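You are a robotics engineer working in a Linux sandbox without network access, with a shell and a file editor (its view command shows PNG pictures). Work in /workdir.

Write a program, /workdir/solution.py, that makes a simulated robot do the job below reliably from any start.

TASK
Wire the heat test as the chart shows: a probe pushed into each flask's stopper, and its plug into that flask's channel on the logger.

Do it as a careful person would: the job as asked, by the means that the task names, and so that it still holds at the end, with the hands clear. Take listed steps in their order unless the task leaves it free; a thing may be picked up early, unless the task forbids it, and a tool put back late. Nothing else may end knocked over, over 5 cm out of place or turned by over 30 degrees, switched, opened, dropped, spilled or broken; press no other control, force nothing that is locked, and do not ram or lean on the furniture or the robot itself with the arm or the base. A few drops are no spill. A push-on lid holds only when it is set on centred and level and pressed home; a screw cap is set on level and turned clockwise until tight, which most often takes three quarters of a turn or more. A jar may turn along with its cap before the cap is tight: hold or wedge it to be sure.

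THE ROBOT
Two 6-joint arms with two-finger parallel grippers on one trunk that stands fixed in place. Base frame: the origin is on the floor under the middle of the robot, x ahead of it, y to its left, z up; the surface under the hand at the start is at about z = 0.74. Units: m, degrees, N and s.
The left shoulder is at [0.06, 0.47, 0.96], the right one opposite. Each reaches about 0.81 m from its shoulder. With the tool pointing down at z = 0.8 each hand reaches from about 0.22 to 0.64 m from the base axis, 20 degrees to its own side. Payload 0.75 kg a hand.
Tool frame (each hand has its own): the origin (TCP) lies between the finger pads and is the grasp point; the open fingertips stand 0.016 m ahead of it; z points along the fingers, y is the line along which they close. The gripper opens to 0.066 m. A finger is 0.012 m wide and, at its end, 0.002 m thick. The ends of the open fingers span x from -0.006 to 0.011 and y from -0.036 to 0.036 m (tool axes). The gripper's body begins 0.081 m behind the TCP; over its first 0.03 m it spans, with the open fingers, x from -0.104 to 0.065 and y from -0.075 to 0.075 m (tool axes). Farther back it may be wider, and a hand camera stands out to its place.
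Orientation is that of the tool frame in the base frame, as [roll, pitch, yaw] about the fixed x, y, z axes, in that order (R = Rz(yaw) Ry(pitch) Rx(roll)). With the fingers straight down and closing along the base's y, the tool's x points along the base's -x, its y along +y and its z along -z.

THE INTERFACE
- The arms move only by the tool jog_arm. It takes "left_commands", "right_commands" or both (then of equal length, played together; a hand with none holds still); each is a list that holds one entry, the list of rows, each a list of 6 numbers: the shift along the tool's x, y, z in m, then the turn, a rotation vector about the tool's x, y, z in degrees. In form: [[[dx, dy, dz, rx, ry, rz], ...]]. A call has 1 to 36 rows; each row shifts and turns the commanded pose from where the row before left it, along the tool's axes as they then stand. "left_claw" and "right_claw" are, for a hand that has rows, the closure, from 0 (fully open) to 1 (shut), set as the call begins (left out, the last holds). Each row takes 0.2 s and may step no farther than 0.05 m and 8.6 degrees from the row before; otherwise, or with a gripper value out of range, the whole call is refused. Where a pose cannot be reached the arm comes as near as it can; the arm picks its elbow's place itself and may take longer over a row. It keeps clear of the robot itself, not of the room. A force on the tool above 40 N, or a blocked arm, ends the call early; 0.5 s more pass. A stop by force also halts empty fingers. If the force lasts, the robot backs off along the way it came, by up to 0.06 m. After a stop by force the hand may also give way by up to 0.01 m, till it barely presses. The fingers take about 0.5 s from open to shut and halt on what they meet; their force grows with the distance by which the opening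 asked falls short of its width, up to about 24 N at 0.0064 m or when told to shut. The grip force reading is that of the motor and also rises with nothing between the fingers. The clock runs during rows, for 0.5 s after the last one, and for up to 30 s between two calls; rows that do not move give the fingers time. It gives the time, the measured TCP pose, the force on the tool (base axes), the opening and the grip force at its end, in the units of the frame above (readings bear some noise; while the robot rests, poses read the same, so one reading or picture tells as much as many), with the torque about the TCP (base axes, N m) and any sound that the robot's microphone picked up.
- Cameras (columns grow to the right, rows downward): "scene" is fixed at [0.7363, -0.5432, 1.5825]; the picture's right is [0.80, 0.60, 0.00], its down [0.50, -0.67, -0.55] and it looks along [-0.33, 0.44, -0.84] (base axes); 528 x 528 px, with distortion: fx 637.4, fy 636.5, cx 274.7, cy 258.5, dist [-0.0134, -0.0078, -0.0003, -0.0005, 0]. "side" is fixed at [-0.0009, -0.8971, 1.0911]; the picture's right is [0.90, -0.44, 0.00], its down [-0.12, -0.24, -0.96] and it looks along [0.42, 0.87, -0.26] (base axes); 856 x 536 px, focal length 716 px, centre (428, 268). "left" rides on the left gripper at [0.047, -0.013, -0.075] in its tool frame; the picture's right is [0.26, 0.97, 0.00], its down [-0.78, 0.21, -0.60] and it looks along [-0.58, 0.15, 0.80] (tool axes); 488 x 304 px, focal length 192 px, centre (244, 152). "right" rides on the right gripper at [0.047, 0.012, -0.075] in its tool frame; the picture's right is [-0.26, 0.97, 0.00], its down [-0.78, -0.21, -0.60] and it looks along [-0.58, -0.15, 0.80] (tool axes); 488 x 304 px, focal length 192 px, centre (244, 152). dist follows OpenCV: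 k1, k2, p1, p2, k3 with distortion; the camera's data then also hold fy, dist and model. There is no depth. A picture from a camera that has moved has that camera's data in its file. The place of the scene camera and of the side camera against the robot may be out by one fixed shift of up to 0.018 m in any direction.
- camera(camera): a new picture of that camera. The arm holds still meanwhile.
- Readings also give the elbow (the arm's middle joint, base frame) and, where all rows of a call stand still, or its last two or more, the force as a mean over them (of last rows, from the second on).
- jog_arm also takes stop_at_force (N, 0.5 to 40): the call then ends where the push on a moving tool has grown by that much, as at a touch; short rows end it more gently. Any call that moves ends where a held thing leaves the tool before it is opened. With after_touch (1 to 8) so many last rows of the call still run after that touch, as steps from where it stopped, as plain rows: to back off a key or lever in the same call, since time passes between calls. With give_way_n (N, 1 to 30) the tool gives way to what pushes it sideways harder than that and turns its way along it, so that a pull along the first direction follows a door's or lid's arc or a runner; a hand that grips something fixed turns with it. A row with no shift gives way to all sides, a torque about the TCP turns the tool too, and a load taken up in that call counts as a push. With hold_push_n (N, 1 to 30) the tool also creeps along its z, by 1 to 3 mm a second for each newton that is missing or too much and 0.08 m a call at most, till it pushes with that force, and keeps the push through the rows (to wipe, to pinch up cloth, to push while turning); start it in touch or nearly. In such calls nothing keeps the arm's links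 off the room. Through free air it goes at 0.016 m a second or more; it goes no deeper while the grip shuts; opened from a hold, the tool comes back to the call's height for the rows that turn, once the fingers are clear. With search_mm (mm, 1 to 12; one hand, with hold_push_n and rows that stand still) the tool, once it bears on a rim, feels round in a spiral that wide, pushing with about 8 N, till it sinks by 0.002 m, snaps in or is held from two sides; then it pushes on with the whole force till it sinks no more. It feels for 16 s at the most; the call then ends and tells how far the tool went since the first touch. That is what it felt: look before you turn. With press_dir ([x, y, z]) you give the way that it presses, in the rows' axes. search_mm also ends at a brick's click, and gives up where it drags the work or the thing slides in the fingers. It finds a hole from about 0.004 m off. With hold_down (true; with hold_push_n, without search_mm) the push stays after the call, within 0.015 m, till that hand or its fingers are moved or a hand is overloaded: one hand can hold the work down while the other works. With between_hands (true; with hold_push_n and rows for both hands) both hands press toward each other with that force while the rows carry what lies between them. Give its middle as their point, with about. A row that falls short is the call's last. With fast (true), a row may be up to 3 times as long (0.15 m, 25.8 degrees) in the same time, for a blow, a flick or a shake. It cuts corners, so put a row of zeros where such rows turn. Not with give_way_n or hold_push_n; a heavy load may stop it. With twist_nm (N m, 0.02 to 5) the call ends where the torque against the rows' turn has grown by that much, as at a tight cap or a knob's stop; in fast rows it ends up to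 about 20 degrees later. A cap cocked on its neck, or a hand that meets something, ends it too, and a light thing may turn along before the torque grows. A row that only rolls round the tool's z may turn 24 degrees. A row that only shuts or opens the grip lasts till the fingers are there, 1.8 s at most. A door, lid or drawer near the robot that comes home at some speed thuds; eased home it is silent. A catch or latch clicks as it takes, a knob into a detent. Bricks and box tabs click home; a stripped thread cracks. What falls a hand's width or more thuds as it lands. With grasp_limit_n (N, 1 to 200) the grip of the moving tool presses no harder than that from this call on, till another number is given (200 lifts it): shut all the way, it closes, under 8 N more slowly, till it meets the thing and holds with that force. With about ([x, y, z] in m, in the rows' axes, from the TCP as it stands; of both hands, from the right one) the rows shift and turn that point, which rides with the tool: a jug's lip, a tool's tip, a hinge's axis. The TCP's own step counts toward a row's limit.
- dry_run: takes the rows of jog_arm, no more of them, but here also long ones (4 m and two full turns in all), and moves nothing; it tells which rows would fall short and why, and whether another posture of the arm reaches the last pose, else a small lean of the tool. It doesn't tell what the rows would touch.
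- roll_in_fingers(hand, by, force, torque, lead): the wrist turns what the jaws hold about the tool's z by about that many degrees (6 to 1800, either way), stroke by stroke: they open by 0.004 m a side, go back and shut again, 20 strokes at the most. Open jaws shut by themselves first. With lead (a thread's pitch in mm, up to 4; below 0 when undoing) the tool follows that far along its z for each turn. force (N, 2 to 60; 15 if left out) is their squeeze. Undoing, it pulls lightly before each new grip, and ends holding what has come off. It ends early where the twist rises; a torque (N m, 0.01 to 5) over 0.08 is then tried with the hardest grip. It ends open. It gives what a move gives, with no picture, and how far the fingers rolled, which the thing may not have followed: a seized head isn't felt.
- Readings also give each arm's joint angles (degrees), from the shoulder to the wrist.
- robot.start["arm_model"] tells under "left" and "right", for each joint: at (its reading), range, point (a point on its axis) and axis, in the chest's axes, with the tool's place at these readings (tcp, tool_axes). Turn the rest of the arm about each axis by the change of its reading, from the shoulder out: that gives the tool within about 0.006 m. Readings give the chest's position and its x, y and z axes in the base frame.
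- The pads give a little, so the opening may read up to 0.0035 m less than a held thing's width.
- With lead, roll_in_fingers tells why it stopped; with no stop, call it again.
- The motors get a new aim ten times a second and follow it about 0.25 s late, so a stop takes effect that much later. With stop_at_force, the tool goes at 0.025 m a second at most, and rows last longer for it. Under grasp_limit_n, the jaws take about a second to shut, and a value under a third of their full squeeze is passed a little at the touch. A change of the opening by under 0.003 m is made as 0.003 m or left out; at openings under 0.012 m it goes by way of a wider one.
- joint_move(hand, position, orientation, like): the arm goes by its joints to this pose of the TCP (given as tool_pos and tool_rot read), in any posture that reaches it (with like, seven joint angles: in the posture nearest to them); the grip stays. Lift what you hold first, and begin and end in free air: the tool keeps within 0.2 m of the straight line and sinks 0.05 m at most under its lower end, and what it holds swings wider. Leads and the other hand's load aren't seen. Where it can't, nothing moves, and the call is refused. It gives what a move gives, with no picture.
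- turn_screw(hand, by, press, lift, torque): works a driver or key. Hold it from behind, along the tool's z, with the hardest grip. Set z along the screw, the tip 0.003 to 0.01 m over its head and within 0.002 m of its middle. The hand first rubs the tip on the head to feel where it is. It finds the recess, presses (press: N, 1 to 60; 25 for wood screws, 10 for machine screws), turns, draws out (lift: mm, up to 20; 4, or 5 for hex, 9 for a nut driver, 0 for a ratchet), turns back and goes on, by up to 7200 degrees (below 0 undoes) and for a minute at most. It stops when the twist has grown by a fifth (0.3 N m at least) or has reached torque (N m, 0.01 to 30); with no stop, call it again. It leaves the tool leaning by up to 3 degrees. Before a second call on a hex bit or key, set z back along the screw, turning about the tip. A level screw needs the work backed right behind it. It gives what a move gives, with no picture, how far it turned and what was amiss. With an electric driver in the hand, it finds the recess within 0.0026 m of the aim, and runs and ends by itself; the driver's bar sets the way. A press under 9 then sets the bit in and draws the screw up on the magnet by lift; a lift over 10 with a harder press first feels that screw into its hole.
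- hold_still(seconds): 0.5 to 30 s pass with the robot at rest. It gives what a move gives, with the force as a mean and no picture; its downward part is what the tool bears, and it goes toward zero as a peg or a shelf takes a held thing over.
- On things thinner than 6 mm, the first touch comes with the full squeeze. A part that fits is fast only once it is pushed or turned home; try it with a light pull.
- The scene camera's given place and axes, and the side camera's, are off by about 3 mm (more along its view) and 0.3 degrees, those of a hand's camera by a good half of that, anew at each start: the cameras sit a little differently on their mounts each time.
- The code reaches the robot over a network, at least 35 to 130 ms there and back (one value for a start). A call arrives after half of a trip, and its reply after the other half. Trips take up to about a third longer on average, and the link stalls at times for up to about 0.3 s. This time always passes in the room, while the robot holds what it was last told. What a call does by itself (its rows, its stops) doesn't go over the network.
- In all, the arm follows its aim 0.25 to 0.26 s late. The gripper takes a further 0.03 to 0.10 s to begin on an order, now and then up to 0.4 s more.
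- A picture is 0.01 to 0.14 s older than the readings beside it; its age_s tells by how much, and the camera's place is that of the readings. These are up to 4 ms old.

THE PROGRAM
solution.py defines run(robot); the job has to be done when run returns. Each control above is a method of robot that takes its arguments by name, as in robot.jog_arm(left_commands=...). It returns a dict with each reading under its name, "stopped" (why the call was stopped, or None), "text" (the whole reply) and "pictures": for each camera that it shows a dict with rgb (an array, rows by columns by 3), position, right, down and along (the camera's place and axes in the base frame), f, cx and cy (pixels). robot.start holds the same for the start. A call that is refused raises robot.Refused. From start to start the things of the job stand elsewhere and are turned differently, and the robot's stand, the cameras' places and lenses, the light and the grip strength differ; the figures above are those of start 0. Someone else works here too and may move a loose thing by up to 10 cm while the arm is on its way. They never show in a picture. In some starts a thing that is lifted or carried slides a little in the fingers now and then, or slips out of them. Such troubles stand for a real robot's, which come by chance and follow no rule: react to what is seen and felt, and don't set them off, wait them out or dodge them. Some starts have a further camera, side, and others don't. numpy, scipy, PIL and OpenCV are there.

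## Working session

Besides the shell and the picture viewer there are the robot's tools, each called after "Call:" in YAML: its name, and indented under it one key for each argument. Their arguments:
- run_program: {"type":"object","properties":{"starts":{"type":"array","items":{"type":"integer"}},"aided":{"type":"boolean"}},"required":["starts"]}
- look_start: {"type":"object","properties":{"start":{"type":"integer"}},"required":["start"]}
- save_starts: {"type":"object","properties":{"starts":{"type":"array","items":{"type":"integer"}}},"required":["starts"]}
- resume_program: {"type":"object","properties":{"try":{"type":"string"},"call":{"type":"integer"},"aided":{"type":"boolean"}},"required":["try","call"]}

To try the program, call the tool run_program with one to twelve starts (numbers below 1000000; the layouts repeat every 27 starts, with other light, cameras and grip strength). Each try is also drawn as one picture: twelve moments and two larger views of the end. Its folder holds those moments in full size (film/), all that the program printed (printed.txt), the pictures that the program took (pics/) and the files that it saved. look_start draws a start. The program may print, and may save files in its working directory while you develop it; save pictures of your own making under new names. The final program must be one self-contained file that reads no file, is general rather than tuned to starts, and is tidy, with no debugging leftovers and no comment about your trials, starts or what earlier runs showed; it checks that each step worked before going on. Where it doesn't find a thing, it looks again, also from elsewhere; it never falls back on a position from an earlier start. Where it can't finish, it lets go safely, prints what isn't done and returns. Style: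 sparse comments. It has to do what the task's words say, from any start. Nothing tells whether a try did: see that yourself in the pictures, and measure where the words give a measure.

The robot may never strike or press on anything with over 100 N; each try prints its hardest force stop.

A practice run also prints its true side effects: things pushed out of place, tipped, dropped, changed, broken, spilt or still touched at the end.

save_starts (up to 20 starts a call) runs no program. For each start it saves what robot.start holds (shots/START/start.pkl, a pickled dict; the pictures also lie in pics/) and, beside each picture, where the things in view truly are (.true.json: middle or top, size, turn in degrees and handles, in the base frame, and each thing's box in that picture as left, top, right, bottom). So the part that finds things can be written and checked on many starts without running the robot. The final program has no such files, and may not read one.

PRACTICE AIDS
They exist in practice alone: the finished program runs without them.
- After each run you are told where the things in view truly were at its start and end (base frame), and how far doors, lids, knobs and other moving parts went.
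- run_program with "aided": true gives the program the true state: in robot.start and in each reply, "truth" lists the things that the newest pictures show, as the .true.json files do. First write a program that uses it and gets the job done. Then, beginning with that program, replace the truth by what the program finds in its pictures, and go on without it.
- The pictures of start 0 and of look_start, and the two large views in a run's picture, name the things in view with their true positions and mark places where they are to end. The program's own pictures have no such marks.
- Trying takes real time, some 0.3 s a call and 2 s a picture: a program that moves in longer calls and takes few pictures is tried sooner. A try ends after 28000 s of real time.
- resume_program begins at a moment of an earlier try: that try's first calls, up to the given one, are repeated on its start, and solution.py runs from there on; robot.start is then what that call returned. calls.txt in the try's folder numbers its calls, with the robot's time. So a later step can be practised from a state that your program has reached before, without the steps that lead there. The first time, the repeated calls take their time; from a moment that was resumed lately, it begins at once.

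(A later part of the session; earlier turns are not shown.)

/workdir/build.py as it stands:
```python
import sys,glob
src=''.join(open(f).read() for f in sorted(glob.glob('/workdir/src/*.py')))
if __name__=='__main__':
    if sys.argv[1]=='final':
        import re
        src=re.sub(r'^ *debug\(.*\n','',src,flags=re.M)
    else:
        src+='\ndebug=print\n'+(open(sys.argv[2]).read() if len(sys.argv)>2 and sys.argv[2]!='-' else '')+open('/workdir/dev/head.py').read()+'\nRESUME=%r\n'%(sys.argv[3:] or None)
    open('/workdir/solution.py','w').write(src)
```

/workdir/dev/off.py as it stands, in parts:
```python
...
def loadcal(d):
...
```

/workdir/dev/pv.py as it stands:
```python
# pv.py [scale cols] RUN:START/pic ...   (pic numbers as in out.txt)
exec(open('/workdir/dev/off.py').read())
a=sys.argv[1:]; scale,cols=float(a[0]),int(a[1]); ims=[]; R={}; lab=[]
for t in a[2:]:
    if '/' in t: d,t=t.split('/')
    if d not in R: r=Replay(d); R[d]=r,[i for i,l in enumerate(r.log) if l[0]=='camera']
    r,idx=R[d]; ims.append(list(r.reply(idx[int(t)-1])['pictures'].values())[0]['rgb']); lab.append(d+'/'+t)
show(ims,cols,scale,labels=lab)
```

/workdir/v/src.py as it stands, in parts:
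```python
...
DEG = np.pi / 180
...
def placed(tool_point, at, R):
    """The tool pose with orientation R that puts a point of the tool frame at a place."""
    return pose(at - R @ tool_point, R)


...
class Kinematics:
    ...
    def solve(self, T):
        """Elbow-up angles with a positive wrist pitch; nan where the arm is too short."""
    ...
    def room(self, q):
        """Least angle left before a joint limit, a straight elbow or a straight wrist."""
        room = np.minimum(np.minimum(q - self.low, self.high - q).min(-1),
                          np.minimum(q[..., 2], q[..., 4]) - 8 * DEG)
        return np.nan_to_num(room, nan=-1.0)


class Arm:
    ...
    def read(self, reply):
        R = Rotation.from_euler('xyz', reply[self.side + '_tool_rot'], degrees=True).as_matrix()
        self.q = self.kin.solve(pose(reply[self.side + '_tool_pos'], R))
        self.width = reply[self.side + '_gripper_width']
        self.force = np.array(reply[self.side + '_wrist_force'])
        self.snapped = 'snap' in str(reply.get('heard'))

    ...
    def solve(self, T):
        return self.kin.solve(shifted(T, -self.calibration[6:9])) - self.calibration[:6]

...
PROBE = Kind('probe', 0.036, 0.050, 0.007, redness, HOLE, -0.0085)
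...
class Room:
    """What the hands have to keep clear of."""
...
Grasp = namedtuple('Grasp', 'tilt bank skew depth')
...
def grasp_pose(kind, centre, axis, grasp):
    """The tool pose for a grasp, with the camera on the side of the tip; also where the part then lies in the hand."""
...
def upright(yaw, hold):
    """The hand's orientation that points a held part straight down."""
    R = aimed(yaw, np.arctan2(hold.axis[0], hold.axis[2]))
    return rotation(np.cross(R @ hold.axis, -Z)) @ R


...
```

```bash
cd /workdir; cat src/f_grasp.py; sed -n 330,400p runs/040_start128/out.txt | cut -c1-200
```

```text
Grasp = namedtuple('Grasp', 'tilt bank skew depth')
Hold = namedtuple('Hold', 'front axis')
Held = namedtuple('Held', 'number grasp hold')
GAPE = 0.027
FINGERTIPS = 0.016 * Z
SETBACK = 0.014
WORKING_TILTS = 43, 46, 40
MM = 4  # samples in a millimetre of a strip


def grasp_pose(kind, centre, axis, grasp):
    """The tool pose for a grasp, with the camera on the side of the tip; also where the part then lies in the hand."""
    tilt, bank, skew, depth = (np.asarray(v, float) for v in grasp)
    R = aimed(np.arctan2(axis[..., 1], axis[..., 0]) + np.pi + skew, -tilt, bank)
    along = np.stack([np.cos(tilt), 0 * tilt, np.sin(tilt)], -1)
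    share = ramp(tilt, 0, 25 * DEG)[..., None]
    pinch = FINGERTIPS + (0.002 - 0.006 * share) * X - depth[..., None] * np.cross(along, Y)
    setback = kind.body / 2 + share * (SETBACK - kind.body / 2)
    T = pose(centre + axis * (kind.body / 2 - setback) - (R @ pinch[..., None])[..., 0], R)
    return T, Hold(pinch + setback * along, along)


def peering(arm, T, height):
    """A pose above a grasp from which the camera sees the part between the fingers."""
    return backed_off(T, height) @ pose(-0.1 * arm.sign * height * Y)


def part_points(kind, front, axis):
    return front + np.linspace(-kind.body - BOOT, kind.pin, 9)[:, None] * axis


def grasp_choices(working):
    """Grasps that suit the insertion, or any that will do to shift a part; best first."""
    tilts, banks, skews = (WORKING_TILTS, (0, 8, 15, 21), (0, 6)) if working else (
        (-20, 0, 20, 35), (0, 10, 20, 28, 35), (0, 12, 24))
    rows = np.array([(t, b * i, s * j) for t in tilts for b in banks for s in skews
                     for i in (1, -1)[:1 + (b > 0)] for j in (1, -1)[:1 + (s > 0)]], float)
    cost = abs(rows - [tilts[0] if working else 15, 0, 0]) @ [1.5 if working else 0.3, 1.2, 1]
    tilt, bank, skew = np.radians(rows[np.argsort(cost)]).T
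    depth = np.minimum((RADIUS - 0.011 * np.sin(abs(bank))) / np.cos(bank), 0.0055)
    return Grasp(tilt, bank, skew, depth), np.sort(cost)


def plan_grasp(room, arm, kind, part, others, working, failed):
    """The cheapest grasp that is in reach and free of collision, with its cost; None if there is none."""
    grasps, cost = grasp_choices(working)
    for grasp in failed:
        cost = cost + 20 * np.exp(-(length(np.transpose(grasps[:3]) - grasp[:3]) / (12 * DEG)) ** 2)
    T, _ = grasp_pose(kind, part.centre, part.axis, grasps)
    q, above = arm.solve(T), arm.solve(peering(arm, T, 0.05))
    slack = np.minimum(arm.kin.room(q), arm.kin.room(above))
    ok = np.flatnonzero(slack > 4 * DEG)
    if not len(ok):
        return None
    gap = np.minimum(*(room.clearance(arm, joints[ok], GAPE, alone=True) for joints in (q, above)))
    cost = cost[ok] + 2000 * np.maximum(0.012 - gap, 0) + np.maximum(12 - slack[ok] / DEG, 0)
    hand = apply(T[ok], np.vstack([finger_points(GAPE), BODY]))
    for other in others:
        near = rod_distance(hand, other.centre - 0.018 * other.axis, other.centre + 0.018 * other.axis, RADIUS).min(1)
        cost += 4000 * np.maximum(0.002 - near, 0)
    cost[gap < 0.0045] = np.inf
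    best = cost.argmin()
    return (Grasp(*(v[ok[best]] for v in grasps)), cost[best]) if np.isfinite(cost[best]) else None


def lead_distance(points, part):
    """From points to the first stretch of a part's lead."""
    return rod_distance(points, part.centre - 0.03 * part.axis, part.centre - 0.2 * part.axis, 0)


def plan_place(loose, number, grasp, tether):
    """Where to lay a held part, near its old place, so that it is easy to take and leaves little slack to a tether."""
    room, arm, kind, part, others = loose.room, loose.arm, loose.kind, loose.parts[number], loose.others(number)
    x, y, angle = (v.ravel() for v in np.meshgrid(
        np.arange(0.24, 0.5, 0.02), np.arange(0.08, 0.51, 0.02), np.radians(np.arange(15, 121, 15))))
    centre, axis = np.c_[x, arm.sign * y, np.full(len(x), room.table + RADIUS)], heading(arm.sign * angle)
    spine = centre[:, None] + np.linspace(-0.04, kind.body / 2 + kind.pin, 6)[:, None] * axis[:, None]
    cost = length(centre - part.centre) + 0.02 * length(axis - part.axis) + 0.08 * length(axis - arm.sign * Y)
    cost += 10 * np.maximum(0.02 - room.distance(spine).min(1), 0)
    things = np.vstack([room.clutter] + [part_points(kind, p.centre + p.axis * kind.body / 2, p.axis) for p in others])
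    if len(things):
        cost += 10 * np.maximum(0.035 - KDTree(things).query(spine)[0].min(1), 0)
    for other in others:
        cost += 5 * np.maximum(0.025 - lead_distance(centre, other), 0)
    leads = find_leads(loose.shots, room.table)
    leads = leads[rod_distance(leads, part.centre + 0.03 * part.axis, part.centre - 0.08 * part.axis, 0.015) > 0]
    if len(leads):
        cost += 5 * np.maximum(0.02 - KDTree(leads).query(spine[:, 1:4])[0].min(1), 0)
    for place in loose.laid[number]:
        cost += 0.15 * np.exp(-(length(centre - place) / 0.05) ** 2)
    if tether is not None:
        slack = SPAN - length(centre - tether)
        cost += 20 * np.maximum(-slack, 0) + 1.3 * np.maximum(slack - 0.03, 0)
    # The springy lead may swing the part round once it is let go.
    working = Grasp(*(v[0] for v in grasp_choices(True)[0]))
    for way, swing, refusal in ((grasp, 0, np.inf), (working, 0, np.inf), (working, -25, 0.12), (working, 25, 0.12)):
        T = grasp_pose(kind, centre, axis @ turn(Z, swing * DEG), way)[0]
        slack = np.minimum(*(arm.kin.room(arm.solve(backed_off(T, up))) for up in (0, 0.05)))
        ok = (slack > 4 * DEG) & np.isfinite(cost)
        if ok.any():
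            gap = room.clearance(arm, arm.solve(backed_off(T[ok], 0.015 if way is grasp else 0.003)), GAPE, alone=True)
            cost[ok] += np.minimum(refusal, np.maximum(12 * DEG - slack[ok], 0) + 40 * np.maximum(0.014 - gap, 0))
        cost[~ok] += refusal
    return Part(centre[cost.argmin()], axis[cost.argmin()], part.score) if np.isfinite(cost.min()) else part


def plan_hold_out(room, arm, grasp, anchor):
    """A hand pose that holds a probe up with its lead drawn out from an anchor."""
    away, up, swing = (v.ravel() for v in np.radians(np.meshgrid(np.arange(95, 131, 5), np.arange(6, 31, 4), np.arange(-45, 46, 15))))
    centre = anchor + SPAN * (heading(away) * np.cos(up)[:, None] + np.sin(up)[:, None] * Z)
    T, hold = grasp_pose(PROBE, centre, heading(away + swing), grasp)
    cost = 2 * abs(away - 105 * DEG) + abs(up - 20 * DEG) + 0.3 * abs(swing)
    ok = np.flatnonzero(arm.kin.room(arm.solve(T)) > 8 * DEG)
    if len(ok):
        ok = ok[room.clearance(arm, arm.solve(T[ok]), arm.width, part_points(PROBE, *hold), alone=True) > 0.03]
    if not len(ok):
        raise Trouble('no free place to hold a probe')
    debug('hold out', centre[ok[cost[ok].argmin()]].round(2), round(cost[ok].min(), 2))
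    return T[ok[cost[ok].argmin()]]


def window(profile, first, last):
    """Means over a window that runs from first to last samples ahead, along the first axis."""
    return np.roll(ndimage.uniform_filter1d(profile, last - first + 1, 0), -((first + last + 1) // 2), 0)


def part_strip(shots, kind, hold):
    """Points of the tool frame along and across a part, and how each picture shows them."""
    strip = sheet(hold.front - (kind.body + 0.04) * hold.axis - 0.012 * Y, hold.axis, Y,
                  (kind.body + kind.pin + 0.07, 0.0241), 0.001 / MM)
    rgb = np.stack([shot.sample(apply(shot.tool, strip)) for shot in shots], 2)
    tone = ndimage.gaussian_filter(np.sqrt(rgb), (1, 1, 0, 0))
    return strip, rgb, tone, np.median(length(window(tone, 1, MM) - window(tone, -MM, -1)), -1)


def rear_rim(kind, rgb, tone, step):
    """Row and lane of a strip at which the black boot meets the body."""
    light = ndimage.uniform_filter1d(np.median(tone.max(-1), -1), 2 * MM, 1)
    cable = ndimage.maximum_filter1d(np.median(orange(rgb), -1), 3 * MM, 1)
    rim = np.minimum(window(light, MM, 5 * MM), window(light, 1, MM)) - np.maximum(
        window(light, -MM, -1), window(light, -9 * MM, -MM))
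    rim = rim * (0.3 + window(cable, -17 * MM, -14 * MM))
    rim = ndimage.uniform_filter1d(rim, 5 * MM, 1)[22 * MM:58 * MM, 8 * MM:16 * MM]
    if rim.max() < 1:
        raise Trouble(f'the {kind.name} is not seen between the fingers')
    row, lane = np.add(np.unravel_index(rim.argmax(), rim.shape), (22 * MM, 8 * MM))
    return row - MM + step[row - MM:row + MM, lane - MM:lane + MM + 1].mean(1).argmax(), lane


def rear_shift(shots, kind, hold):
    """How far a part's rear end lies behind where the hold puts it."""
    return 0.04 - rear_rim(kind, *part_strip(shots, kind, hold)[1:])[0] / MM / 1000


def along_pin(shots, kind, hold):
    """The hold, shifted and swung sideways to where the pictures show the pin."""
    strip, _, tone, _ = part_strip(shots, kind, hold)
    ridge = np.minimum(*(length(tone - np.roll(tone, k * 3 * MM, 1)) for k in (-1, 1)))
    ridge = ndimage.uniform_filter1d(np.minimum(ridge, 3).mean(-1), 2 * MM, 1)
    offset, slope, ahead = np.meshgrid(np.linspace(-2, 2, 17), np.linspace(-0.2, 0.2, 41), np.linspace(0.25, 0.85, 40) * kind.pin * 1000)
    lanes = 12 + offset + slope * (ahead + SETBACK * 1000)
    score = ndimage.map_coordinates(ridge, [(kind.body * 1000 + 40 + ahead) * MM, lanes * MM], order=1).mean(-1)
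    best = (score - 0.1 * offset[..., 0] ** 2 - 10 * slope[..., 0] ** 2).argmax()
    offset, slope = offset[..., 0].flat[best] / 1000, slope[..., 0].flat[best]
    debug('pin', round(offset * 1e3, 1), round(slope / DEG, 1), round(score.flat[best], 2))
    return Hold(hold.front + (offset + slope * SETBACK) * Y, unit(hold.axis + slope * Y))


def landmarks(shots, kind, hold):
    """Points of the tool frame in line with a held part's rear rim, front rim and tip; and whether the tip was plain."""
    strip, rgb, tone, step = part_strip(shots, kind, hold)
    row, lane = rear_rim(kind, rgb, tone, step)
    first = row + round((kind.body * 1000 - 2) * MM)
    shoulders = step[first:first + 9 * MM][:, lane + np.r_[-4 * MM:-3 * MM + 1, 3 * MM:4 * MM + 1]]
    front = first + shoulders.mean(1).argmax()
    shaft, ahead = window(tone, -4 * MM, -MM), window(tone, 2, 2 * MM)
    sides = [np.roll(shaft, k * 3 * MM, 1) for k in (-1, 1)]
    end = np.min([length(shaft - other) for other in sides + [ahead]], 0) + length(window(tone, -MM, -1) - window(tone, 1, MM))
    end = np.median(end - np.mean([length(side - ahead) for side in sides], 0), -1)
    end = ndimage.gaussian_filter(end, (0.5, 2)) * np.exp(-(np.linspace(-12, 12, end.shape[1]) / 3) ** 2)
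    first = front + round(kind.pin * 600 * MM)
    end = end[first:first + round(kind.pin * 700 * MM)]
    tip = tuple(np.add(np.unravel_index(end.argmax(), end.shape), (first, 0)))
    debug('marks', np.round(np.array([(row, lane), (front, lane), tip]) / MM - [kind.body * 1000 + 40, 12], 2).tolist(), round(end.max(), 1))
    return np.array([strip[row, lane], strip[front, lane], strip[tip]]), end.max() > 3.3


def measure_hold(shots, kind, hold):
    """Where the held part lies in the hand, starting from where it was thought to be; and whether its tip was seen."""
    eye, hold = shots[0].arm.eye()[:3, 3], along_pin(shots, kind, hold)
    marks, tip_seen = landmarks(shots, kind, hold)
    ways = np.array([hold.axis, Y, np.cross(Y, hold.axis)])

    def moved(x):
        axis = rotation(x[3] * Y) @ unit(hold.axis + x[4] * Y)
        return Hold(hold.front + x[:3] @ ways + SETBACK * (axis - hold.axis), axis)

    def misses(x, doubt):
        front, axis = moved(x)
        up = np.cross(Y, axis)
        points = np.array([front - (kind.body + 0.0003) * axis + 0.0072 * up, front + 0.0061 * up,
                           front + (kind.pin - 0.0003) * axis])
        off = np.cross(unit(points - eye), unit(marks - eye)) / [[0.02, 0.003, 0.02], [0.02, 0.005, 0.02], [doubt] * 3]
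        return np.r_[off.ravel(), x / [0.004, 0.001, 0.0012, 4 * DEG, 2 * DEG]]

    with_tip, without = (least_squares(misses, np.zeros(5), x_scale=[0.001] * 3 + [0.02] * 2, args=[doubt])
                         for doubt in (0.002, 1))
    tip_seen = tip_seen and with_tip.cost < without.cost + 6
    debug('hold', (with_tip.x[:3] * 1e3).round(1), (with_tip.x[3:] / DEG).round(1), round(with_tip.cost, 1), round(without.cost, 1), tip_seen)
    return moved((with_tip if tip_seen else without).x), tip_seen


def stands_proud(shot, kind, spot):
    """How much higher than home a part stands in the opening at a spot."""
    into_hand = inverse(shot.tool)
    return rear_shift([shot], kind, Hold(apply(into_hand, spot), into_hand[:3, :3] @ -Z))
[c624 p124]   push [ 0.9 -0.4 -8.7] [-3.1 -1.1  9.7] 9 [ 0.1 -0.  -0.2] False
[c625 p124]   push [ 0.9 -0.5 -9.3] [-4.2 -1.7 12.9] 11 [ 0.2 -0.3  0.2] False
[c626 p124]   push [ 0.9 -0.4 -9.8] [-3.1 -1.4 16.5] 13 [ 0.2 -0.1  0. ] False
[c627 p124]   push [  0.8  -0.5 -10.1] [-2.7  0.4 18.5] 16 [ 0.1 -0.   0. ] False
[c628 p124]   push [  0.9  -0.7 -13.9] [ 5.8  0.5 17.8] 14 [-0.2 -0.4  0.1] True
[c629 p124]   push [  1.   -0.6 -14.1] [-10.5  -2.6  23.8] 17 [ 0.  -0.3  0.4] False
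[c635 p125] seat True 0.8
[c638 p126] pin -0.2 0.0 3.0
[c638 p126] marks [[-35.75, 0.75], [2.0, 0.75], [49.0, 0.0]] 7.1
[c638 p126] hold [ 0.1 -0.  -0.6] [-0.3  0.1] 0.6 0.4 True
[c638 p126] Trying again with the probe for socket 4: the opening for a probe is out of reach.
[c638 p126] lay probe 1 [0.34 0.18] [0. 1.] 0.51
[c649 p127] scan probe 1 looks; {0: [0.0, 1.0], 1: [-1.0, -0.0]} 2
[c649 p127] plans 4 7
[c649 p127] == grasp probe 1 [0.3387 0.1799] [0.01 1.  ] [43.  0.  0.]
[c652 p128] refind (array([-0.1,  0.5,  0. ]), np.float64(0.4), np.float64(2.3))
[c654 p129] refind (array([ 0.1, -0.4,  0. ]), np.float64(-0.2), np.float64(2.9))
[c656 p129] down [ 0.5  0.6 -0. ] [-3.6  5.2  2.3]
[c657 p129] width 0.0127
[c660 p130] pin 0.2 0.0 2.92
[c660 p130] marks [[-35.5, 0.5], [2.25, 0.5], [49.75, -0.5]] 8.8
[c660 p130] hold [ 0.4 -0.2 -0.7] [ 0.2 -0.2] 0.7 0.4 True
[c660 p130] Trying again with the probe for socket 4: the opening for a probe is out of reach.
[c660 p130] lay probe 1 [0.4  0.22] [0.26 0.97] 0.52
[c671 p131] scan probe 1 looks; {0: [1.0, 0.0], 1: [-1.0, 1.0]} 2
[c671 p131] plans 4 7
[c671 p131] == grasp probe 1 [0.3986 0.2209] [0.22 0.97] [43.  0.  0.]
[c674 p132] refind (array([ 0.1, -0.3,  0. ]), np.float64(-0.5), np.float64(2.4))
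[c676 p133] refind (array([-0.2, -0.1,  0. ]), np.float64(0.1), np.float64(2.9))
[c679 p133] down [ 0.4 -0.5 -0.8] [-4.2  3.7  2.3]
[c680 p133] width 0.0127
[c683 p134] pin -0.2 0.0 3.0
[c683 p134] marks [[-35.0, 1.0], [3.25, 1.0], [51.25, -0.25]] 7.7
[c683 p134] hold [ 1.  -0.  -0.3] [ 0.8 -0.3] 0.3 0.1 True
[c683 p134] Trying again with the probe for socket 4: the opening for a probe is out of reach.
[c683 p134] lay probe 1 [0.46 0.24] [0.5  0.87] 0.53
[c694 p135] scan probe 1 looks; {0: [-1.0, -0.0], 1: [-1.0, 1.0]} 2
[c694 p135] plans 4 7
[c694 p135] == grasp probe 1 [0.4588 0.2407] [0.48 0.87] [43.  0.  0.]
[c697 p136] refind (array([ 1.2, -0. ,  0. ]), np.float64(0.1), np.float64(2.4))
[c699 p137] refind (array([-0., -0.,  0.]), np.float64(-0.0), np.float64(3.0))
[c701 p137] down [ 0.5  0.3 -0.6] [-4.2  3.   2.6]
[c702 p137] width 0.0127
[c705 p138] pin 0.2 0.0 2.99
[c705 p138] marks [[-35.75, 0.25], [3.0, 0.25], [51.0, -0.25]] 7.0
[c705 p138] hold [ 0.4 -0.3 -0. ] [ 0.9 -0.1] 0.1 0.1 True
[c705 p138] Trying again with the probe for socket 4: the opening for a probe is out of reach.
[c705 p138] lay probe 1 [0.48 0.22] [0.71 0.71] 0.5
[c716 p139] scan probe 1 looks; {0: [0.0, 0.0], 1: [-2.0, 1.0]} 2
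[c716 p139] plans 4 7
[c716 p139] == grasp probe 1 [0.4779 0.2207] [0.7  0.71] [43.  0.  0.]
[c719 p140] refind (array([ 1.3, -0.4,  0. ]), np.float64(0.7), np.float64(2.5))
[c721 p141] refind (array([ 0.1, -0.1,  0. ]), np.float64(-0.1), np.float64(3.1))
[c727 p141] down [ 0.4 -1.  -0.5] [ 4.6 -5.2 -3.9]
[c728 p141] width 0.0127
[c731 p142] pin -0.2 0.6 2.86
[c731 p142] marks [[-35.0, 0.5], [3.0, 0.5], [49.25, 1.25]] 4.7
[c731 p142] hold [ 0.8  0.1 -0.4] [-0.8  1.2] 0.5 0.2 True
[c731 p142] Trying again with the probe for socket 4: the opening for a probe is out of reach.
[c731 p142] lay probe 1 [0.46 0.16] [0.87 0.5 ] 0.45
[c743 p143] scan probe 1 looks; {0: [0.0, -0.0], 1: [-2.0, 3.0]} 2
[c743 p143] plans 4 7
[c743 p143] == grasp probe 1 [0.4582 0.1628] [0.86 0.51] [43.  0.  0.]
[c746 p144] refind (array([ 0.7, -0.6,  0. ]), np.float64(0.1), np.float64(2.4))
[c748 p145] refind (array([ 0.1, -0. ,  0. ]), np.float64(-0.1), np.float64(3.1))
[c752 p145] down [ 0.6  0.3 -0.6] [-2.2  2.4  2.4]
[c753 p145] width 0.0127
[c756 p146] pin 0.0 0.0 2.97
[c756 p146] marks [[-35.75, 0.5], [2.75, 0.5], [43.0, 2.0]] 3.2
[c756 p146] hold [-0.7  0.3  0.4] [-6.2  2.4] 3.1 0.0 False
[c758 p147] pin 0.0 0.0 2.96
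```

```bash
cd /workdir; cat dev/off.py | head -80; cat > dev/t60.py <<'EOF'
exec(open('/workdir/dev/off.py').read())
r,arms,shots=loadcal('35:74'); arm=arms[0]; room=Room(arms)
print(arm.kin.links, arm.kin.shoulder, np.degrees(arm.kin.low).round(), np.degrees(arm.kin.high).round())
for spot in ([0.595,-0.014,0.932],[0.595,0.02,0.932],[0.545,-0.014,0.932]):
  spot=np.array(spot); print(spot)
  for tilt in (40,43,46,50,55,60,65):
    g=Grasp(tilt*DEG,0.,0.,0.0055); hold=grasp_pose(PROBE,Z,X,g)[1]
    yaws=np.radians(np.arange(-60,61,10)); R=np.array([upright(y,hold) for y in yaws])
    high,low=(arm.solve(placed(hold.front,spot+up*Z,R)) for up in (PROBE.pin+0.02,0.008))
    print(tilt,(arm.kin.room(high)/DEG).round(),(arm.kin.room(low)/DEG).round())
    if tilt==43: print((high/DEG).round()[:7]); print((low/DEG).round()[:7])
EOF
python3 dev/t60.py
```

```text
import sys,glob,pickle,json,time
sys.path.insert(0,'/workdir')
from build import src
exec(compile(src,'/workdir/v/src.py','exec')); open('/workdir/v/src.py','w').write(src)
debug=print
np.set_printoptions(precision=4,suppress=True,linewidth=200)
class End(Exception): pass
class Replay:
    class Refused(Exception): pass
    def __init__(s,d):
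        s.dir=glob.glob("/workdir/runs/"+(f"{int(d):03d}_*" if ":" not in str(d) else "%03d_start%s"%(int(d.split(":")[0]),d.split(":")[1])))[0]; s.start,s.log=pickle.load(open(s.dir+'/rec.pkl','rb')); s.i=0; s.npic=0
    def reply(s,i):
        r=s.log[i][2]
        if isinstance(r,str): raise s.Refused(r)
        r=dict(r); r['pictures']={k:{**p,'rgb':cv2.imdecode(p['rgb'],1)} for k,p in r['pictures'].items()}; return r
    def pics(s): return [(i,k,p) for i,l in enumerate(s.log) if l[0]=='camera' for k,p in s.reply(i)['pictures'].items()]
    def __getattr__(s,name):
        def call(**kw):
            if s.i>=len(s.log) or s.log[s.i][0]!=name: raise End((s.i,name))
            s.i+=1; s.npic+=name=='camera'; s.last=s.reply(s.i-1); return s.last
        return call
def show(ims,cols=3,scale=1,name='a',labels=None):
    ims=[cv2.resize(np.ascontiguousarray(i if i.ndim==3 else np.dstack([i]*3)).clip(0,255).astype('uint8'),None,fx=scale,fy=scale,interpolation=cv2.INTER_CUBIC if scale>1 else cv2.INTER_AREA) for i in ims]
    for k,i in enumerate(ims): cv2.putText(i,str(k if labels is None else labels[k]),(3,i.shape[0]-5),0,0.5,(255,255,0),1)
    H=max(i.shape[0] for i in ims);W=max(i.shape[1] for i in ims)
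    ims=[cv2.copyMakeBorder(i,0,H-i.shape[0],0,W-i.shape[1],0) for i in ims]
    while len(ims)%cols: ims.append(ims[0]*0)
    cv2.imwrite(f'/workdir/v/{name}.png',np.vstack([np.hstack(ims[i:i+cols]) for i in range(0,len(ims),cols)])[...,::-1])
def load(d):
    r=Replay(d); arms=[Arm(r,s) for s in('left','right')]; shots=[]
    for i,(name,kw,rep) in enumerate(r.log):
        if name=='camera' and kw['camera'] in('left','right'):
            a=arms[kw['camera']=='right']; p=r.reply(i)['pictures'][a.side]
            if a.mount is None: a.mount=inverse(a.kin.tool(a.q))@camera_pose(p)
            s=Shot(a,p); s.truth=rep.get('truth'); s.call=i; shots.append(s)
        elif isinstance(rep,dict) and 'left_tool_pos' in rep:
            for a in arms: a.read(rep)
    return r,arms,shots
def grid(x0,x1,y0,y1,z,res):
    Xs,Ys=np.meshgrid(np.arange(x1,x0,-res),np.arange(y1,y0,-res),indexing='ij'); return np.dstack([Xs,Ys,Xs*0+z])
import io,contextlib,os
def loadcal(d):
    r,arms,shots=load(d); f=r.dir+'/cal.pkl'
    if os.path.exists(f):
        for a,c in zip(arms,pickle.load(open(f,'rb'))): a.calibration=c
    else:
        with contextlib.redirect_stdout(io.StringIO()): calibrate(arms,shots[:26])
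        pickle.dump([a.calibration for a in arms],open(f,'wb'))
    for s in shots: s.locate()
    return r,arms,shots
[0.3058 0.3    0.1997] [0.06   0.47   0.9599] [-175. -183.   -9. -175. -105. -175.] [175.  -9. 167. 175. 126. 175.]
[ 0.595 -0.014  0.932]
40 [  7.  16.  17.  13.  -4. -57. -57. -57. -57. -57. -57. -57. -57.] [ 19.  22.  23.  21.  17.  -0. -57. -57. -57. -57. -57. -57. -57.]
43 [-57.   4.   7.  -2. -57. -57. -57. -57. -57. -57. -57. -57. -57.] [ 16.  20.  20.  19.  12. -57. -57. -57. -57. -57. -57. -57. -57.]
[[-38.  nan  nan  nan  nan  nan]
 [-40. -25.  12.  -6.  59.  15.]
 [-43. -27.  15.   5.  57.  -0.]
 [-46. -22.   6.  15.  63. -14.]
 [-48.  nan  nan  nan  nan  nan]
 [-50.  nan  nan  nan  nan  nan]
 [-52.  nan  nan  nan  nan  nan]]
[[-38. -25.  24. -20.  51.  34.]
 [-40. -29.  30.  -8.  44.  18.]
 [-43. -29.  32.   5.  43.  -1.]
 [-46. -28.  28.  19.  47. -19.]
 [-48. -23.  20.  28.  55. -33.]
 [-50.  nan  nan  nan  nan  nan]
 [-52.  nan  nan  nan  nan  nan]]
46 [-57. -57. -57. -57. -57. -57. -57. -57. -57. -57. -57. -57. -57.] [  6.  15.  16.  12.  -6. -57. -57. -57. -57. -57. -57. -57. -57.]
50 [-57. -57. -57. -57. -57. -57. -57. -57. -57. -57. -57. -57. -57.] [-57. -57. -57. -57. -57. -57. -57. -57. -57. -57. -57. -57. -57.]
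55 [-57. -57. -57. -57. -57. -57. -57. -57. -57. -57. -57. -57. -57.] [-57. -57. -57. -57. -57. -57. -57. -57. -57. -57. -57. -57. -57.]
60 [-57. -57. -57. -57. -57. -57. -57. -57. -57. -57. -57. -57. -57.] [-57. -57. -57. -57. -57. -57. -57. -57. -57. -57. -57. -57. -57.]
65 [-57. -57. -57. -57. -57. -57. -57. -57. -57. -57. -57. -57. -57.] [-57. -57. -57. -57. -57. -57. -57. -57. -57. -57. -57. -57. -57.]
[0.595 0.02  0.932]
40 [ 25.  30.  30.  29.  24.  13. -57. -57. -57. -57. -57. -57. -57.] [ 26.  26.  23.  26.  26.  21.  10. -57. -57. -57. -57. -57. -57.]
43 [ 18.  24.  26.  24.  18.  -0. -57. -57. -57. -57. -57. -57. -57.] [ 24.  26.  27.  26.  24.  19.  -2. -57. -57. -57. -57. -57. -57.]
[[-35. -32.  26. -20.  57.  34.]
 [-38. -36.  32. -10.  50.  20.]
 [-40. -37.  34.   3.  48.   3.]
 [-43. -36.  32.  15.  51. -14.]
 [-46. -32.  26.  25.  57. -28.]
 [-48. -23.   8.  31.  70. -37.]
 [-50.  nan  nan  nan  nan  nan]]
[[-35. -33.  38. -24.  46.  41.]
 [-38. -35.  43. -13.  39.  24.]
 [-40. -36.  44.   3.  37.   3.]
 [-43. -35.  43.  18.  39. -18.]
 [-46. -33.  38.  29.  46. -35.]
 [-48. -28.  29.  36.  56. -46.]
 [-50. -16.   6.  39.  72. -50.]]
46 [  8.  16.  18.  16.   7. -57. -57. -57. -57. -57. -57. -57. -57.] [ 22.  25.  25.  25.  22.  14. -57. -57. -57. -57. -57. -57. -57.]
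50 [-57. -57.   1. -57. -57. -57. -57. -57. -57. -57. -57. -57. -57.] [ 15.  21.  22.  21.  15. -57. -57. -57. -57. -57. -57. -57. -57.]
55 [-57. -57. -57. -57. -57. -57. -57. -57. -57. -57. -57. -57. -57.] [-57.   2.   6.   1. -57. -57. -57. -57. -57. -57. -57. -57. -57.]
60 [-57. -57. -57. -57. -57. -57. -57. -57. -57. -57. -57. -57. -57.] [-57. -57. -57. -57. -57. -57. -57. -57. -57. -57. -57. -57. -57.]
65 [-57. -57. -57. -57. -57. -57. -57. -57. -57. -57. -57. -57. -57.] [-57. -57. -57. -57. -57. -57. -57. -57. -57. -57. -57. -57. -57.]
[ 0.545 -0.014  0.932]
40 [ 32.  31.  31.  32.  29.  17. -57. -57. -57. -57. -57. -57. -57.] [ 27.  21.  21.  27.  27.  22.  13. -57. -57. -57. -57. -57. -57.]
43 [ 30.  32.  32.  30.  23.   9. -57. -57. -57. -57. -57. -57. -57.] [ 29.  27.  27.  29.  26.  21.   5. -57. -57. -57. -57. -57. -57.]
[[-41. -39.  38. -17.  50.  30.]
 [-44. -41.  41.  -5.  45.  13.]
 [-47. -41.  41.   9.  45.  -6.]
 [-50. -39.  38.  21.  50. -23.]
 [-52. -35.  31.  30.  58. -37.]
 [-54. -28.  17.  36.  70. -44.]
 [-56.  nan  nan  nan  nan  nan]]
[[-41. -38.  48. -21.  40.  36.]
 [-44. -39.  50.  -6.  35.  15.]
 [-47. -39.  50.  11.  35.  -9.]
 [-50. -38.  48.  26.  39. -29.]
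 [-52. -35.  42.  35.  48. -44.]
 [-54. -30.  32.  40.  58. -54.]
 [-56. -20.  13.  42.  73. -57.]]
46 [ 24.  27.  27.  24.  16. -57. -57. -57. -57. -57. -57. -57. -57.] [ 28.  29.  29.  28.  24.  19. -57. -57. -57. -57. -57. -57. -57.]
50 [ 12.  17.  17.  13.  -4. -57. -57. -57. -57. -57. -57. -57. -57.] [ 25.  26.  26.  25.  21.   8. -57. -57. -57. -57. -57. -57. -57.]
55 [-57. -57. -57. -57. -57. -57. -57. -57. -57. -57. -57. -57. -57.] [ 16.  19.  19.  16.   6. -57. -57. -57. -57. -57. -57. -57. -57.]
60 [-57. -57. -57. -57. -57. -57. -57. -57. -57. -57. -57. -57. -57.] [-57. -57. -57. -57. -57. -57. -57. -57. -57. -57. -57. -57. -57.]
65 [-57. -57. -57. -57. -57. -57. -57. -57. -57. -57. -57. -57. -57.] [-57. -57. -57. -57. -57. -57. -57. -57. -57. -57. -57. -57. -57.]
```

```bash
cd /workdir; for s in 126 127 128 129 130 132 133 134 151; do echo == $s; grep -n "over\b\|lead over\|Going on" runs/040_start$s/out.txt | cut -c1-100 | tr '\n' ';'; echo; done; cat dev/lg.sh; dev/lg.sh 40:127 590 700 "push|carry|marks|pin |refind" | cut -c1-170
```

```text
== 126
110:[c233 p57] over 0 1.0;289:[c531 p101] over 16 1.0;290:[c533 p102] over 0 1.0;378:[c676 p126] over 54 1.0;379:[c678 p127] over 0 1.0;
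== 127
97:[c210 p48] over 0 1.0;287:[c560 p94] over 0 1.0;409:[c760 p135] over 787 1.0;410:[c762 p136] over 72 1.0;411:[c764 p137] over 69 1.0;412:[c764 p137] lead over hole [-15.   7.  19.];414:[c774 p138] over 0 1.0;
== 128
111:[c264 p65] over 0 1.0;282:[c554 p110] over 0 1.0;429:[c817 p156] over 896 1.0;430:[c819 p157] over 396 1.0;431:[c821 p158] over 340 1.0;432:[c821 p158] lead over hole [-2.  4. 19.];434:[c831 p159] over 0 1.0;
== 129
90:[c196 p48] over 0 1.0;260:[c477 p92] over 0 1.0;343:[c611 p114] over 756 1.0;344:[c613 p115] over 117 1.0;345:[c615 p116] over 104 1.0;346:[c615 p116] lead over hole [-15.   7.  21.];348:[c625 p117] over 0 1.0;
== 130
94:[c204 p48] over 0 1.0;254:[c465 p91] over 0 1.0;338:[c617 p114] over 605 1.0;339:[c619 p115] over 206 1.0;340:[c621 p116] over 177 1.0;341:[c621 p116] lead over hole [-7.  6. 16.];343:[c631 p117] over 3 1.0;
== 132
98:[c215 p51] over 0 1.0;267:[c491 p94] over 0 1.0;352:[c631 p116] over 0 1.0;
== 133
122:[c276 p63] over 0 1.0;298:[c582 p109] over 0 1.0;387:[c721 p132] over 0 1.0;
== 134
107:[c227 p49] over 0 1.0;278:[c507 p93] over 0 1.0;399:[c725 p124] over 0 1.0;
== 151
118:[c260 p52] over 0 1.0;315:[c633 p102] over 297 1.0;316:[c635 p103] over 0 1.0;404:[c776 p126] over 314 1.0;405:[c778 p127] over 0 1.0;
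#!/bin/bash
# lg.sh RUN:START from to [grep -v pattern]
d=$(printf "runs/%03d_start%s" ${1%%:*} ${1##*:})
grep -v -E "${4:-push|marks|refind| down \[|width|hold |yaw|spots|tap }" /workdir/$d/out.txt | sed 's/  */ /g; s/\.0\b//g; s/-0\b\([],]\)/0\1/g' | awk -F'[c ]' -v a=$2 -v b=$3 '$2>=a&&$2<=b' | cut -c1-${W:-150}
[c593 p104] down [ 0.3 -0.2 0.1] [ 1.6 -2.7 -4.6]
[c594 p104] width 0.0132
[c595 p104] hold out [0.34 0.33 0.99] 0.03
[c610 p107] hold [-0.3 0.1 -0.1] [-0.4 -0.2] 0 0 True
[c610 p107] tip moved 0.4 True True
[c610 p107] logger 0.53 [0. 0.] 0
[c610 p107] logger 0.36 [ 6. -2.] 0
[c610 p107] logger 0.35 [-6. -2.] 0
[c610 p107] spots [[0.8, 0.2], [-0.1, -0.5], [1.2, 0.2]]
[c617 p107] tap [ 1.3 -0.7 0.5] [-3.1 -2.3 8.4]
[c620 p108] mouth [-1.3 -0.2 0.5] shift 0
[c627 p108] tap [ 1. -0.3 -2. ] [1.4 0.1 3.4]
[c627 p108] aim [-0.5 -0. 0. ] at [ 0.5 -0.3 -2. ]
[c641 p109] seat True 0.3
[c644 p110] hold [ 0.3 -0.3 -0.1] [ 1.8 -0.2] 0.2 0.1 True
[c644 p110] yaw 0 slack [42.] gap [0.0137]
[c652 p113] hold [-1.3 -0.3 0.4] [-8.5 1.4] 4.5 0.4 True
[c652 p113] tip moved 9.3 True True
[c652 p113] spots [[0, -1], [-0.7, -1.9], [0.2, -0.8]]
[c659 p116] hold [ 1. -0.3 0. ] [8.6 0.3] 2.8 0.6 False
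[c659 p116] tip moved 3.4 False True
[c659 p116] spots [[-0.1, -0.9], [-0.3, 0.8], [0.4, -1.5]]
[c666 p119] hold [ 0.9 -0.1 -0. ] [5.8 0.2] 1.3 0.2 False
[c666 p119] tip moved 1.7 False False
[c666 p119] spots [[-0.6, -0.9], [0, -0.6], [-3.6, -7.5]]
[c673 p122] hold [ 0.6 0.2 -0.3] [ 4.5 -0. ] 1 0 False
[c673 p122] tip moved 0.5 False False
[c673 p122] spots [[-0.3, -3.1], [-0.2, -0.6], [5.6, -3.8]]
[c680 p125] hold [ 0.4 0.1 -0.2] [3.4 0.3] 0.6 0 False
[c680 p125] tip moved 0.1 False False
[c680 p125] spots [[0.2, -1.1], [0.1, -0.7], [1.4, -1.7]]
[c680 p125] Trying again with the probe for socket 4: a probe did not find its opening.
[c680 p125] lay probe 1 [0.32 0.32] [0. 1.] 0.5
[c692 p126] scan probe 1 looks; {0: [0, 0], 1: [-9, 3]} 2
[c692 p126] plans 3 6
[c692 p126] == grasp probe 1 [0.3109 0.3227] [0.32 0.95] [43. 0. 0.]
[c700 p128] down [ 0.1 -0.6 -0.4] [-2.4 2.5 2.8]
```

```bash
cd /workdir; python3 dev/pv.py 1 3 40:127/110 111 113 114 116 119; dev/lg.sh 40:134 590 700 "carry|marks|pin |refind" | cut -c1-170
```

```text
[c594 p108] seat True 0.3
[c597 p109] hold [ 1.3 0.1 -0.7] [4.6 0.8] 1.8 0.2 False
[c599 p110] hold [ 0.9 -0.3 -0.5] [0.6 0.1] 0.5 0.3 True
[c599 p110] yaw 0 slack [24.] gap [0.0141]
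[c607 p113] hold [-0.2 -0.3 -0.6] [1. 1.1] 0.8 0.5 True
[c607 p113] tip moved 0.7 True True
[c607 p113] spots [[-0.9, -0.4], [-1.4, -1.4], [-1, -0.2]]
[c614 p113] tap [-0.3 -0.6 9.5] [-6.2 8.5 -2.4]
[c617 p114] mouth [-9.5 -2. 9.5] shift 0
[c626 p114] tap [-0.2 1.6 -8.8] [-5.1 5.6 -0.7]
[c626 p114] aim [-1.8 1. 0. ] at [-1.9 2.6 -8.8]
[c627 p114] push [ 2. -0.3 -10.4] [ 3.5 -5.4 10.1] 4 [ 0.4 -0.5 -0.9] False
[c628 p114] push [ 1.2 0.3 -10.3] [-3.5 5.7 4. ] 7 [ 0.1 -0. -0.4] False
[c629 p114] push [ 0.9 1.1 -10.4] [-2. 2.9 4.9] 10 [-0. 0.1 -0.1] False
[c630 p114] push [ 1.2 0.9 -10.7] [ 3. -3.6 14.3] 13 [ 0.1 -0.1 -0.2] False
[c631 p114] push [ 1.2 0.8 -10.7] [-5.3 5.9 9.6] 16 [ 0.1 0.1 -0.3] False
[c632 p114] push [ 1.6 1.5 -10.9] [ 4.3 -4.6 18.4] 19 [ 0. -0.2 0.1] False
[c633 p114] push [ 0.1 0.2 -11.4] [-2.7 4.7 17.8] 21 [-0.2 0.2 -0.2] False
[c634 p114] push [ 0.8 2.8 -13. ] [ 1.3 -3.9 21.5] 22 [ 0.5 0.1 -0.2] False
[c635 p114] push [ -6.1 -2.3 -20.6] [ 0.4 -0.3 21.8] 16 [ 0. 1. -0.6] False
[c636 p114] push [ -4. -2.9 -20.4] [-0.1 -2.9 20.4] 19 [ 0.1 -0.3 -0.7] False
[c637 p114] push [ -6.4 -0.6 -20.9] [-6. 6.7 17.2] 21 [ 0.6 0.4 -0.5] False
[c638 p114] push [-23.6 -8.4 -56.9] [-0.5 -1.2 2.7] 0 [ 0.3 4. -0.8] False
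[c640 p114] Trying again with the probe for socket 4: a probe went past its opening.
[c640 p114] lay probe 1 [0.32 0.28] [0. 1.] 0.51
[c654 p115] scan probe 1 looks; {0: [0, 0], 1: [8, -36]} 2
[c654 p115] plans 4 8
[c654 p115] == grasp probe 1 [0.3284 0.244 ] [ 0.43 -0.9 ] [43. 0. 0.]
[c663 p117] down [ 1.1 -0.1 0.4] [ 0.3 -1.4 -4.7]
[c664 p117] width 0.0134
[c667 p118] hold [ 0.2 -0.5 -0.6] [0.6 0.4] 0.7 0.5 True
[c667 p118] yaw -5 slack [29.] gap [0.0132]
[c675 p121] hold [-0.1 -0.3 -0.4] [1.2 1.2] 0.8 0.5 True
[c675 p121] tip moved 1.1 True True
[c675 p121] spots [[-1.7, -0.2], [-1.4, -0.1], [-1.7, 0]]
[c683 p121] tap [ 0. -0.6 -0.8] [-2.6 2.6 5.6]
[c686 p122] mouth [ 1.1 0.4 -0.8] shift 0.3
```

View /workdir/v/a.png

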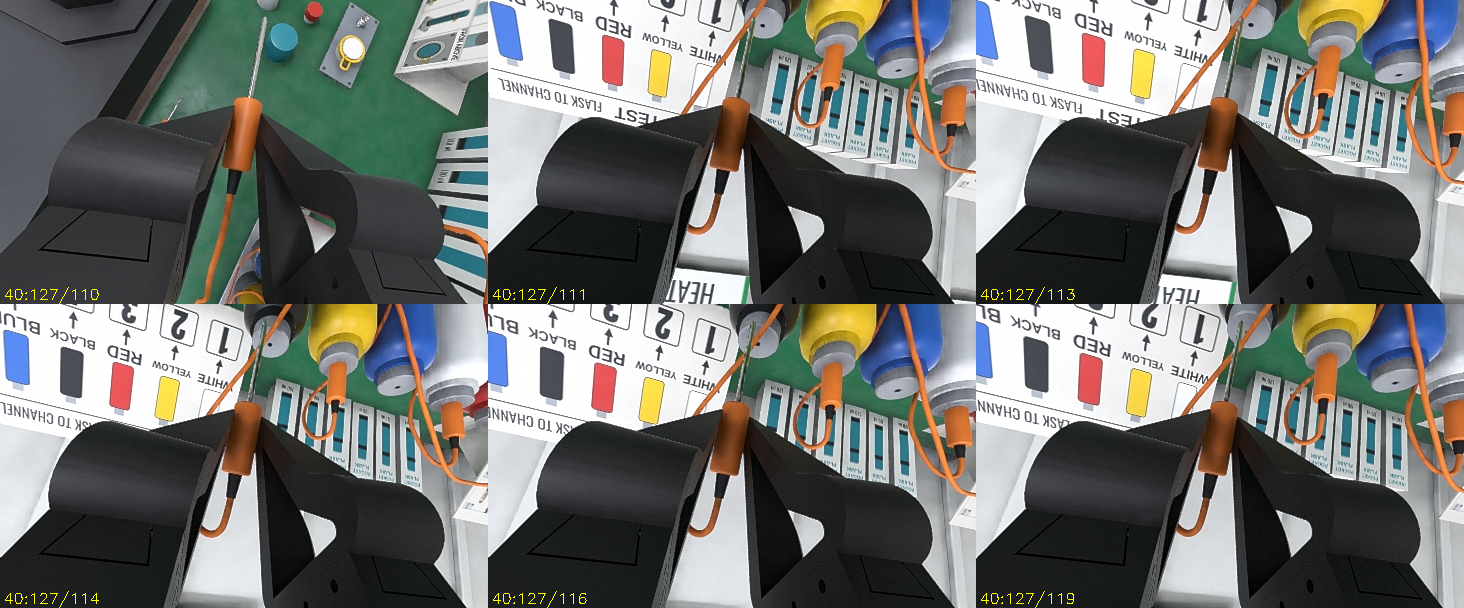

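```bash
cd /workdir; cat dev/pc.py | head -20; python3 dev/pv.py 1.4 2 40:134/93 111 113 114; dev/lg.sh 40:134 597 617 "carry|refind" | cut -c1-170; dev/lg.sh 40:127 644 680 "carry|refind|spots" | cut -c1-170
```

```text
# pc.py scale cols x0 y0 x1 y1 RUN:START/pic ...   crops
exec(open('/workdir/dev/off.py').read())
a=sys.argv[1:]; scale,cols=float(a[0]),int(a[1]); x0,y0,x1,y1=map(int,a[2:6]); ims=[]; R={}; lab=[]
for t in a[6:]:
    if '/' in t: d,t=t.split('/')
    if d not in R: r=Replay(d); R[d]=r,[i for i,l in enumerate(r.log) if l[0]=='camera']
    r,idx=R[d]; ims.append(list(r.reply(idx[int(t)-1])['pictures'].values())[0]['rgb'][y0:y1,x0:x1]); lab.append(d+'/'+t)
show(ims,cols,scale,labels=lab)
[c597 p109] pin -0.2 0 2.92
[c597 p109] marks [[-35.25, 0.75], [3, 0.75], [55.25, 1.75]] 0.7
[c597 p109] hold [ 1.3 0.1 -0.7] [4.6 0.8] 1.8 0.2 False
[c599 p110] pin 0.2 -0.6 2.98
[c599 p110] marks [[-35.25, 0], [3, 0], [50.75, -0.25]] 8.7
[c599 p110] hold [ 0.9 -0.3 -0.5] [0.6 0.1] 0.5 0.3 True
[c599 p110] yaw 0 slack [24.] gap [0.0141]
[c607 p113] pin 0 -0.6 2.19
[c607 p113] marks [[-36.5, -0.5], [1.75, -0.5], [50, 1]] 3.6
[c607 p113] hold [-0.2 -0.3 -0.6] [1. 1.1] 0.8 0.5 True
[c607 p113] tip moved 0.7 True True
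[c607 p113] spots [[-0.9, -0.4], [-1.4, -1.4], [-1, -0.2]]
[c614 p113] tap [-0.3 -0.6 9.5] [-6.2 8.5 -2.4]
[c617 p114] mouth [-9.5 -2. 9.5] shift 0
[c644 p110] pin 0 0 3
[c644 p110] marks [[-36, 0.25], [2.75, 0.25], [51.75, -0.25]] 11.6
[c644 p110] hold [ 0.3 -0.3 -0.1] [ 1.8 -0.2] 0.2 0.1 True
[c644 p110] yaw 0 slack [42.] gap [0.0137]
[c652 p113] pin 0.2 -0.6 2.37
[c652 p113] marks [[-36.5, -0.5], [2, -0.5], [40.5, 0]] 3.4
[c652 p113] hold [-1.3 -0.3 0.4] [-8.5 1.4] 4.5 0.4 True
[c652 p113] tip moved 9.3 True True
[c659 p116] pin -0.2 -0.6 2.5
[c659 p116] marks [[-35.5, -0.25], [4.25, -0.25], [61.5, 1.5]] 2.5
[c659 p116] hold [ 1. -0.3 0. ] [8.6 0.3] 2.8 0.6 False
[c659 p116] tip moved 3.4 False True
[c666 p119] pin 0.2 0 2.57
[c666 p119] marks [[-35.5, 0.25], [3.75, 0.25], [57.25, 1]] 3.1
[c666 p119] hold [ 0.9 -0.1 -0. ] [5.8 0.2] 1.3 0.2 False
[c666 p119] tip moved 1.7 False False
[c673 p122] pin -0.2 0.6 2.47
[c673 p122] marks [[-35.75, 1.25], [3, 1.25], [55, 0.75]] 2.1
[c673 p122] hold [ 0.6 0.2 -0.3] [ 4.5 -0. ] 1 0 False
[c673 p122] tip moved 0.5 False False
[c680 p125] pin 0 0 2.33
[c680 p125] marks [[-35.75, 1], [3, 1], [53.75, 1]] 1.4
[c680 p125] hold [ 0.4 0.1 -0.2] [3.4 0.3] 0.6 0 False
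[c680 p125] tip moved 0.1 False False
[c680 p125] Trying again with the probe for socket 4: a probe did not find its opening.
[c680 p125] lay probe 1 [0.32 0.32] [0. 1.] 0.5
```

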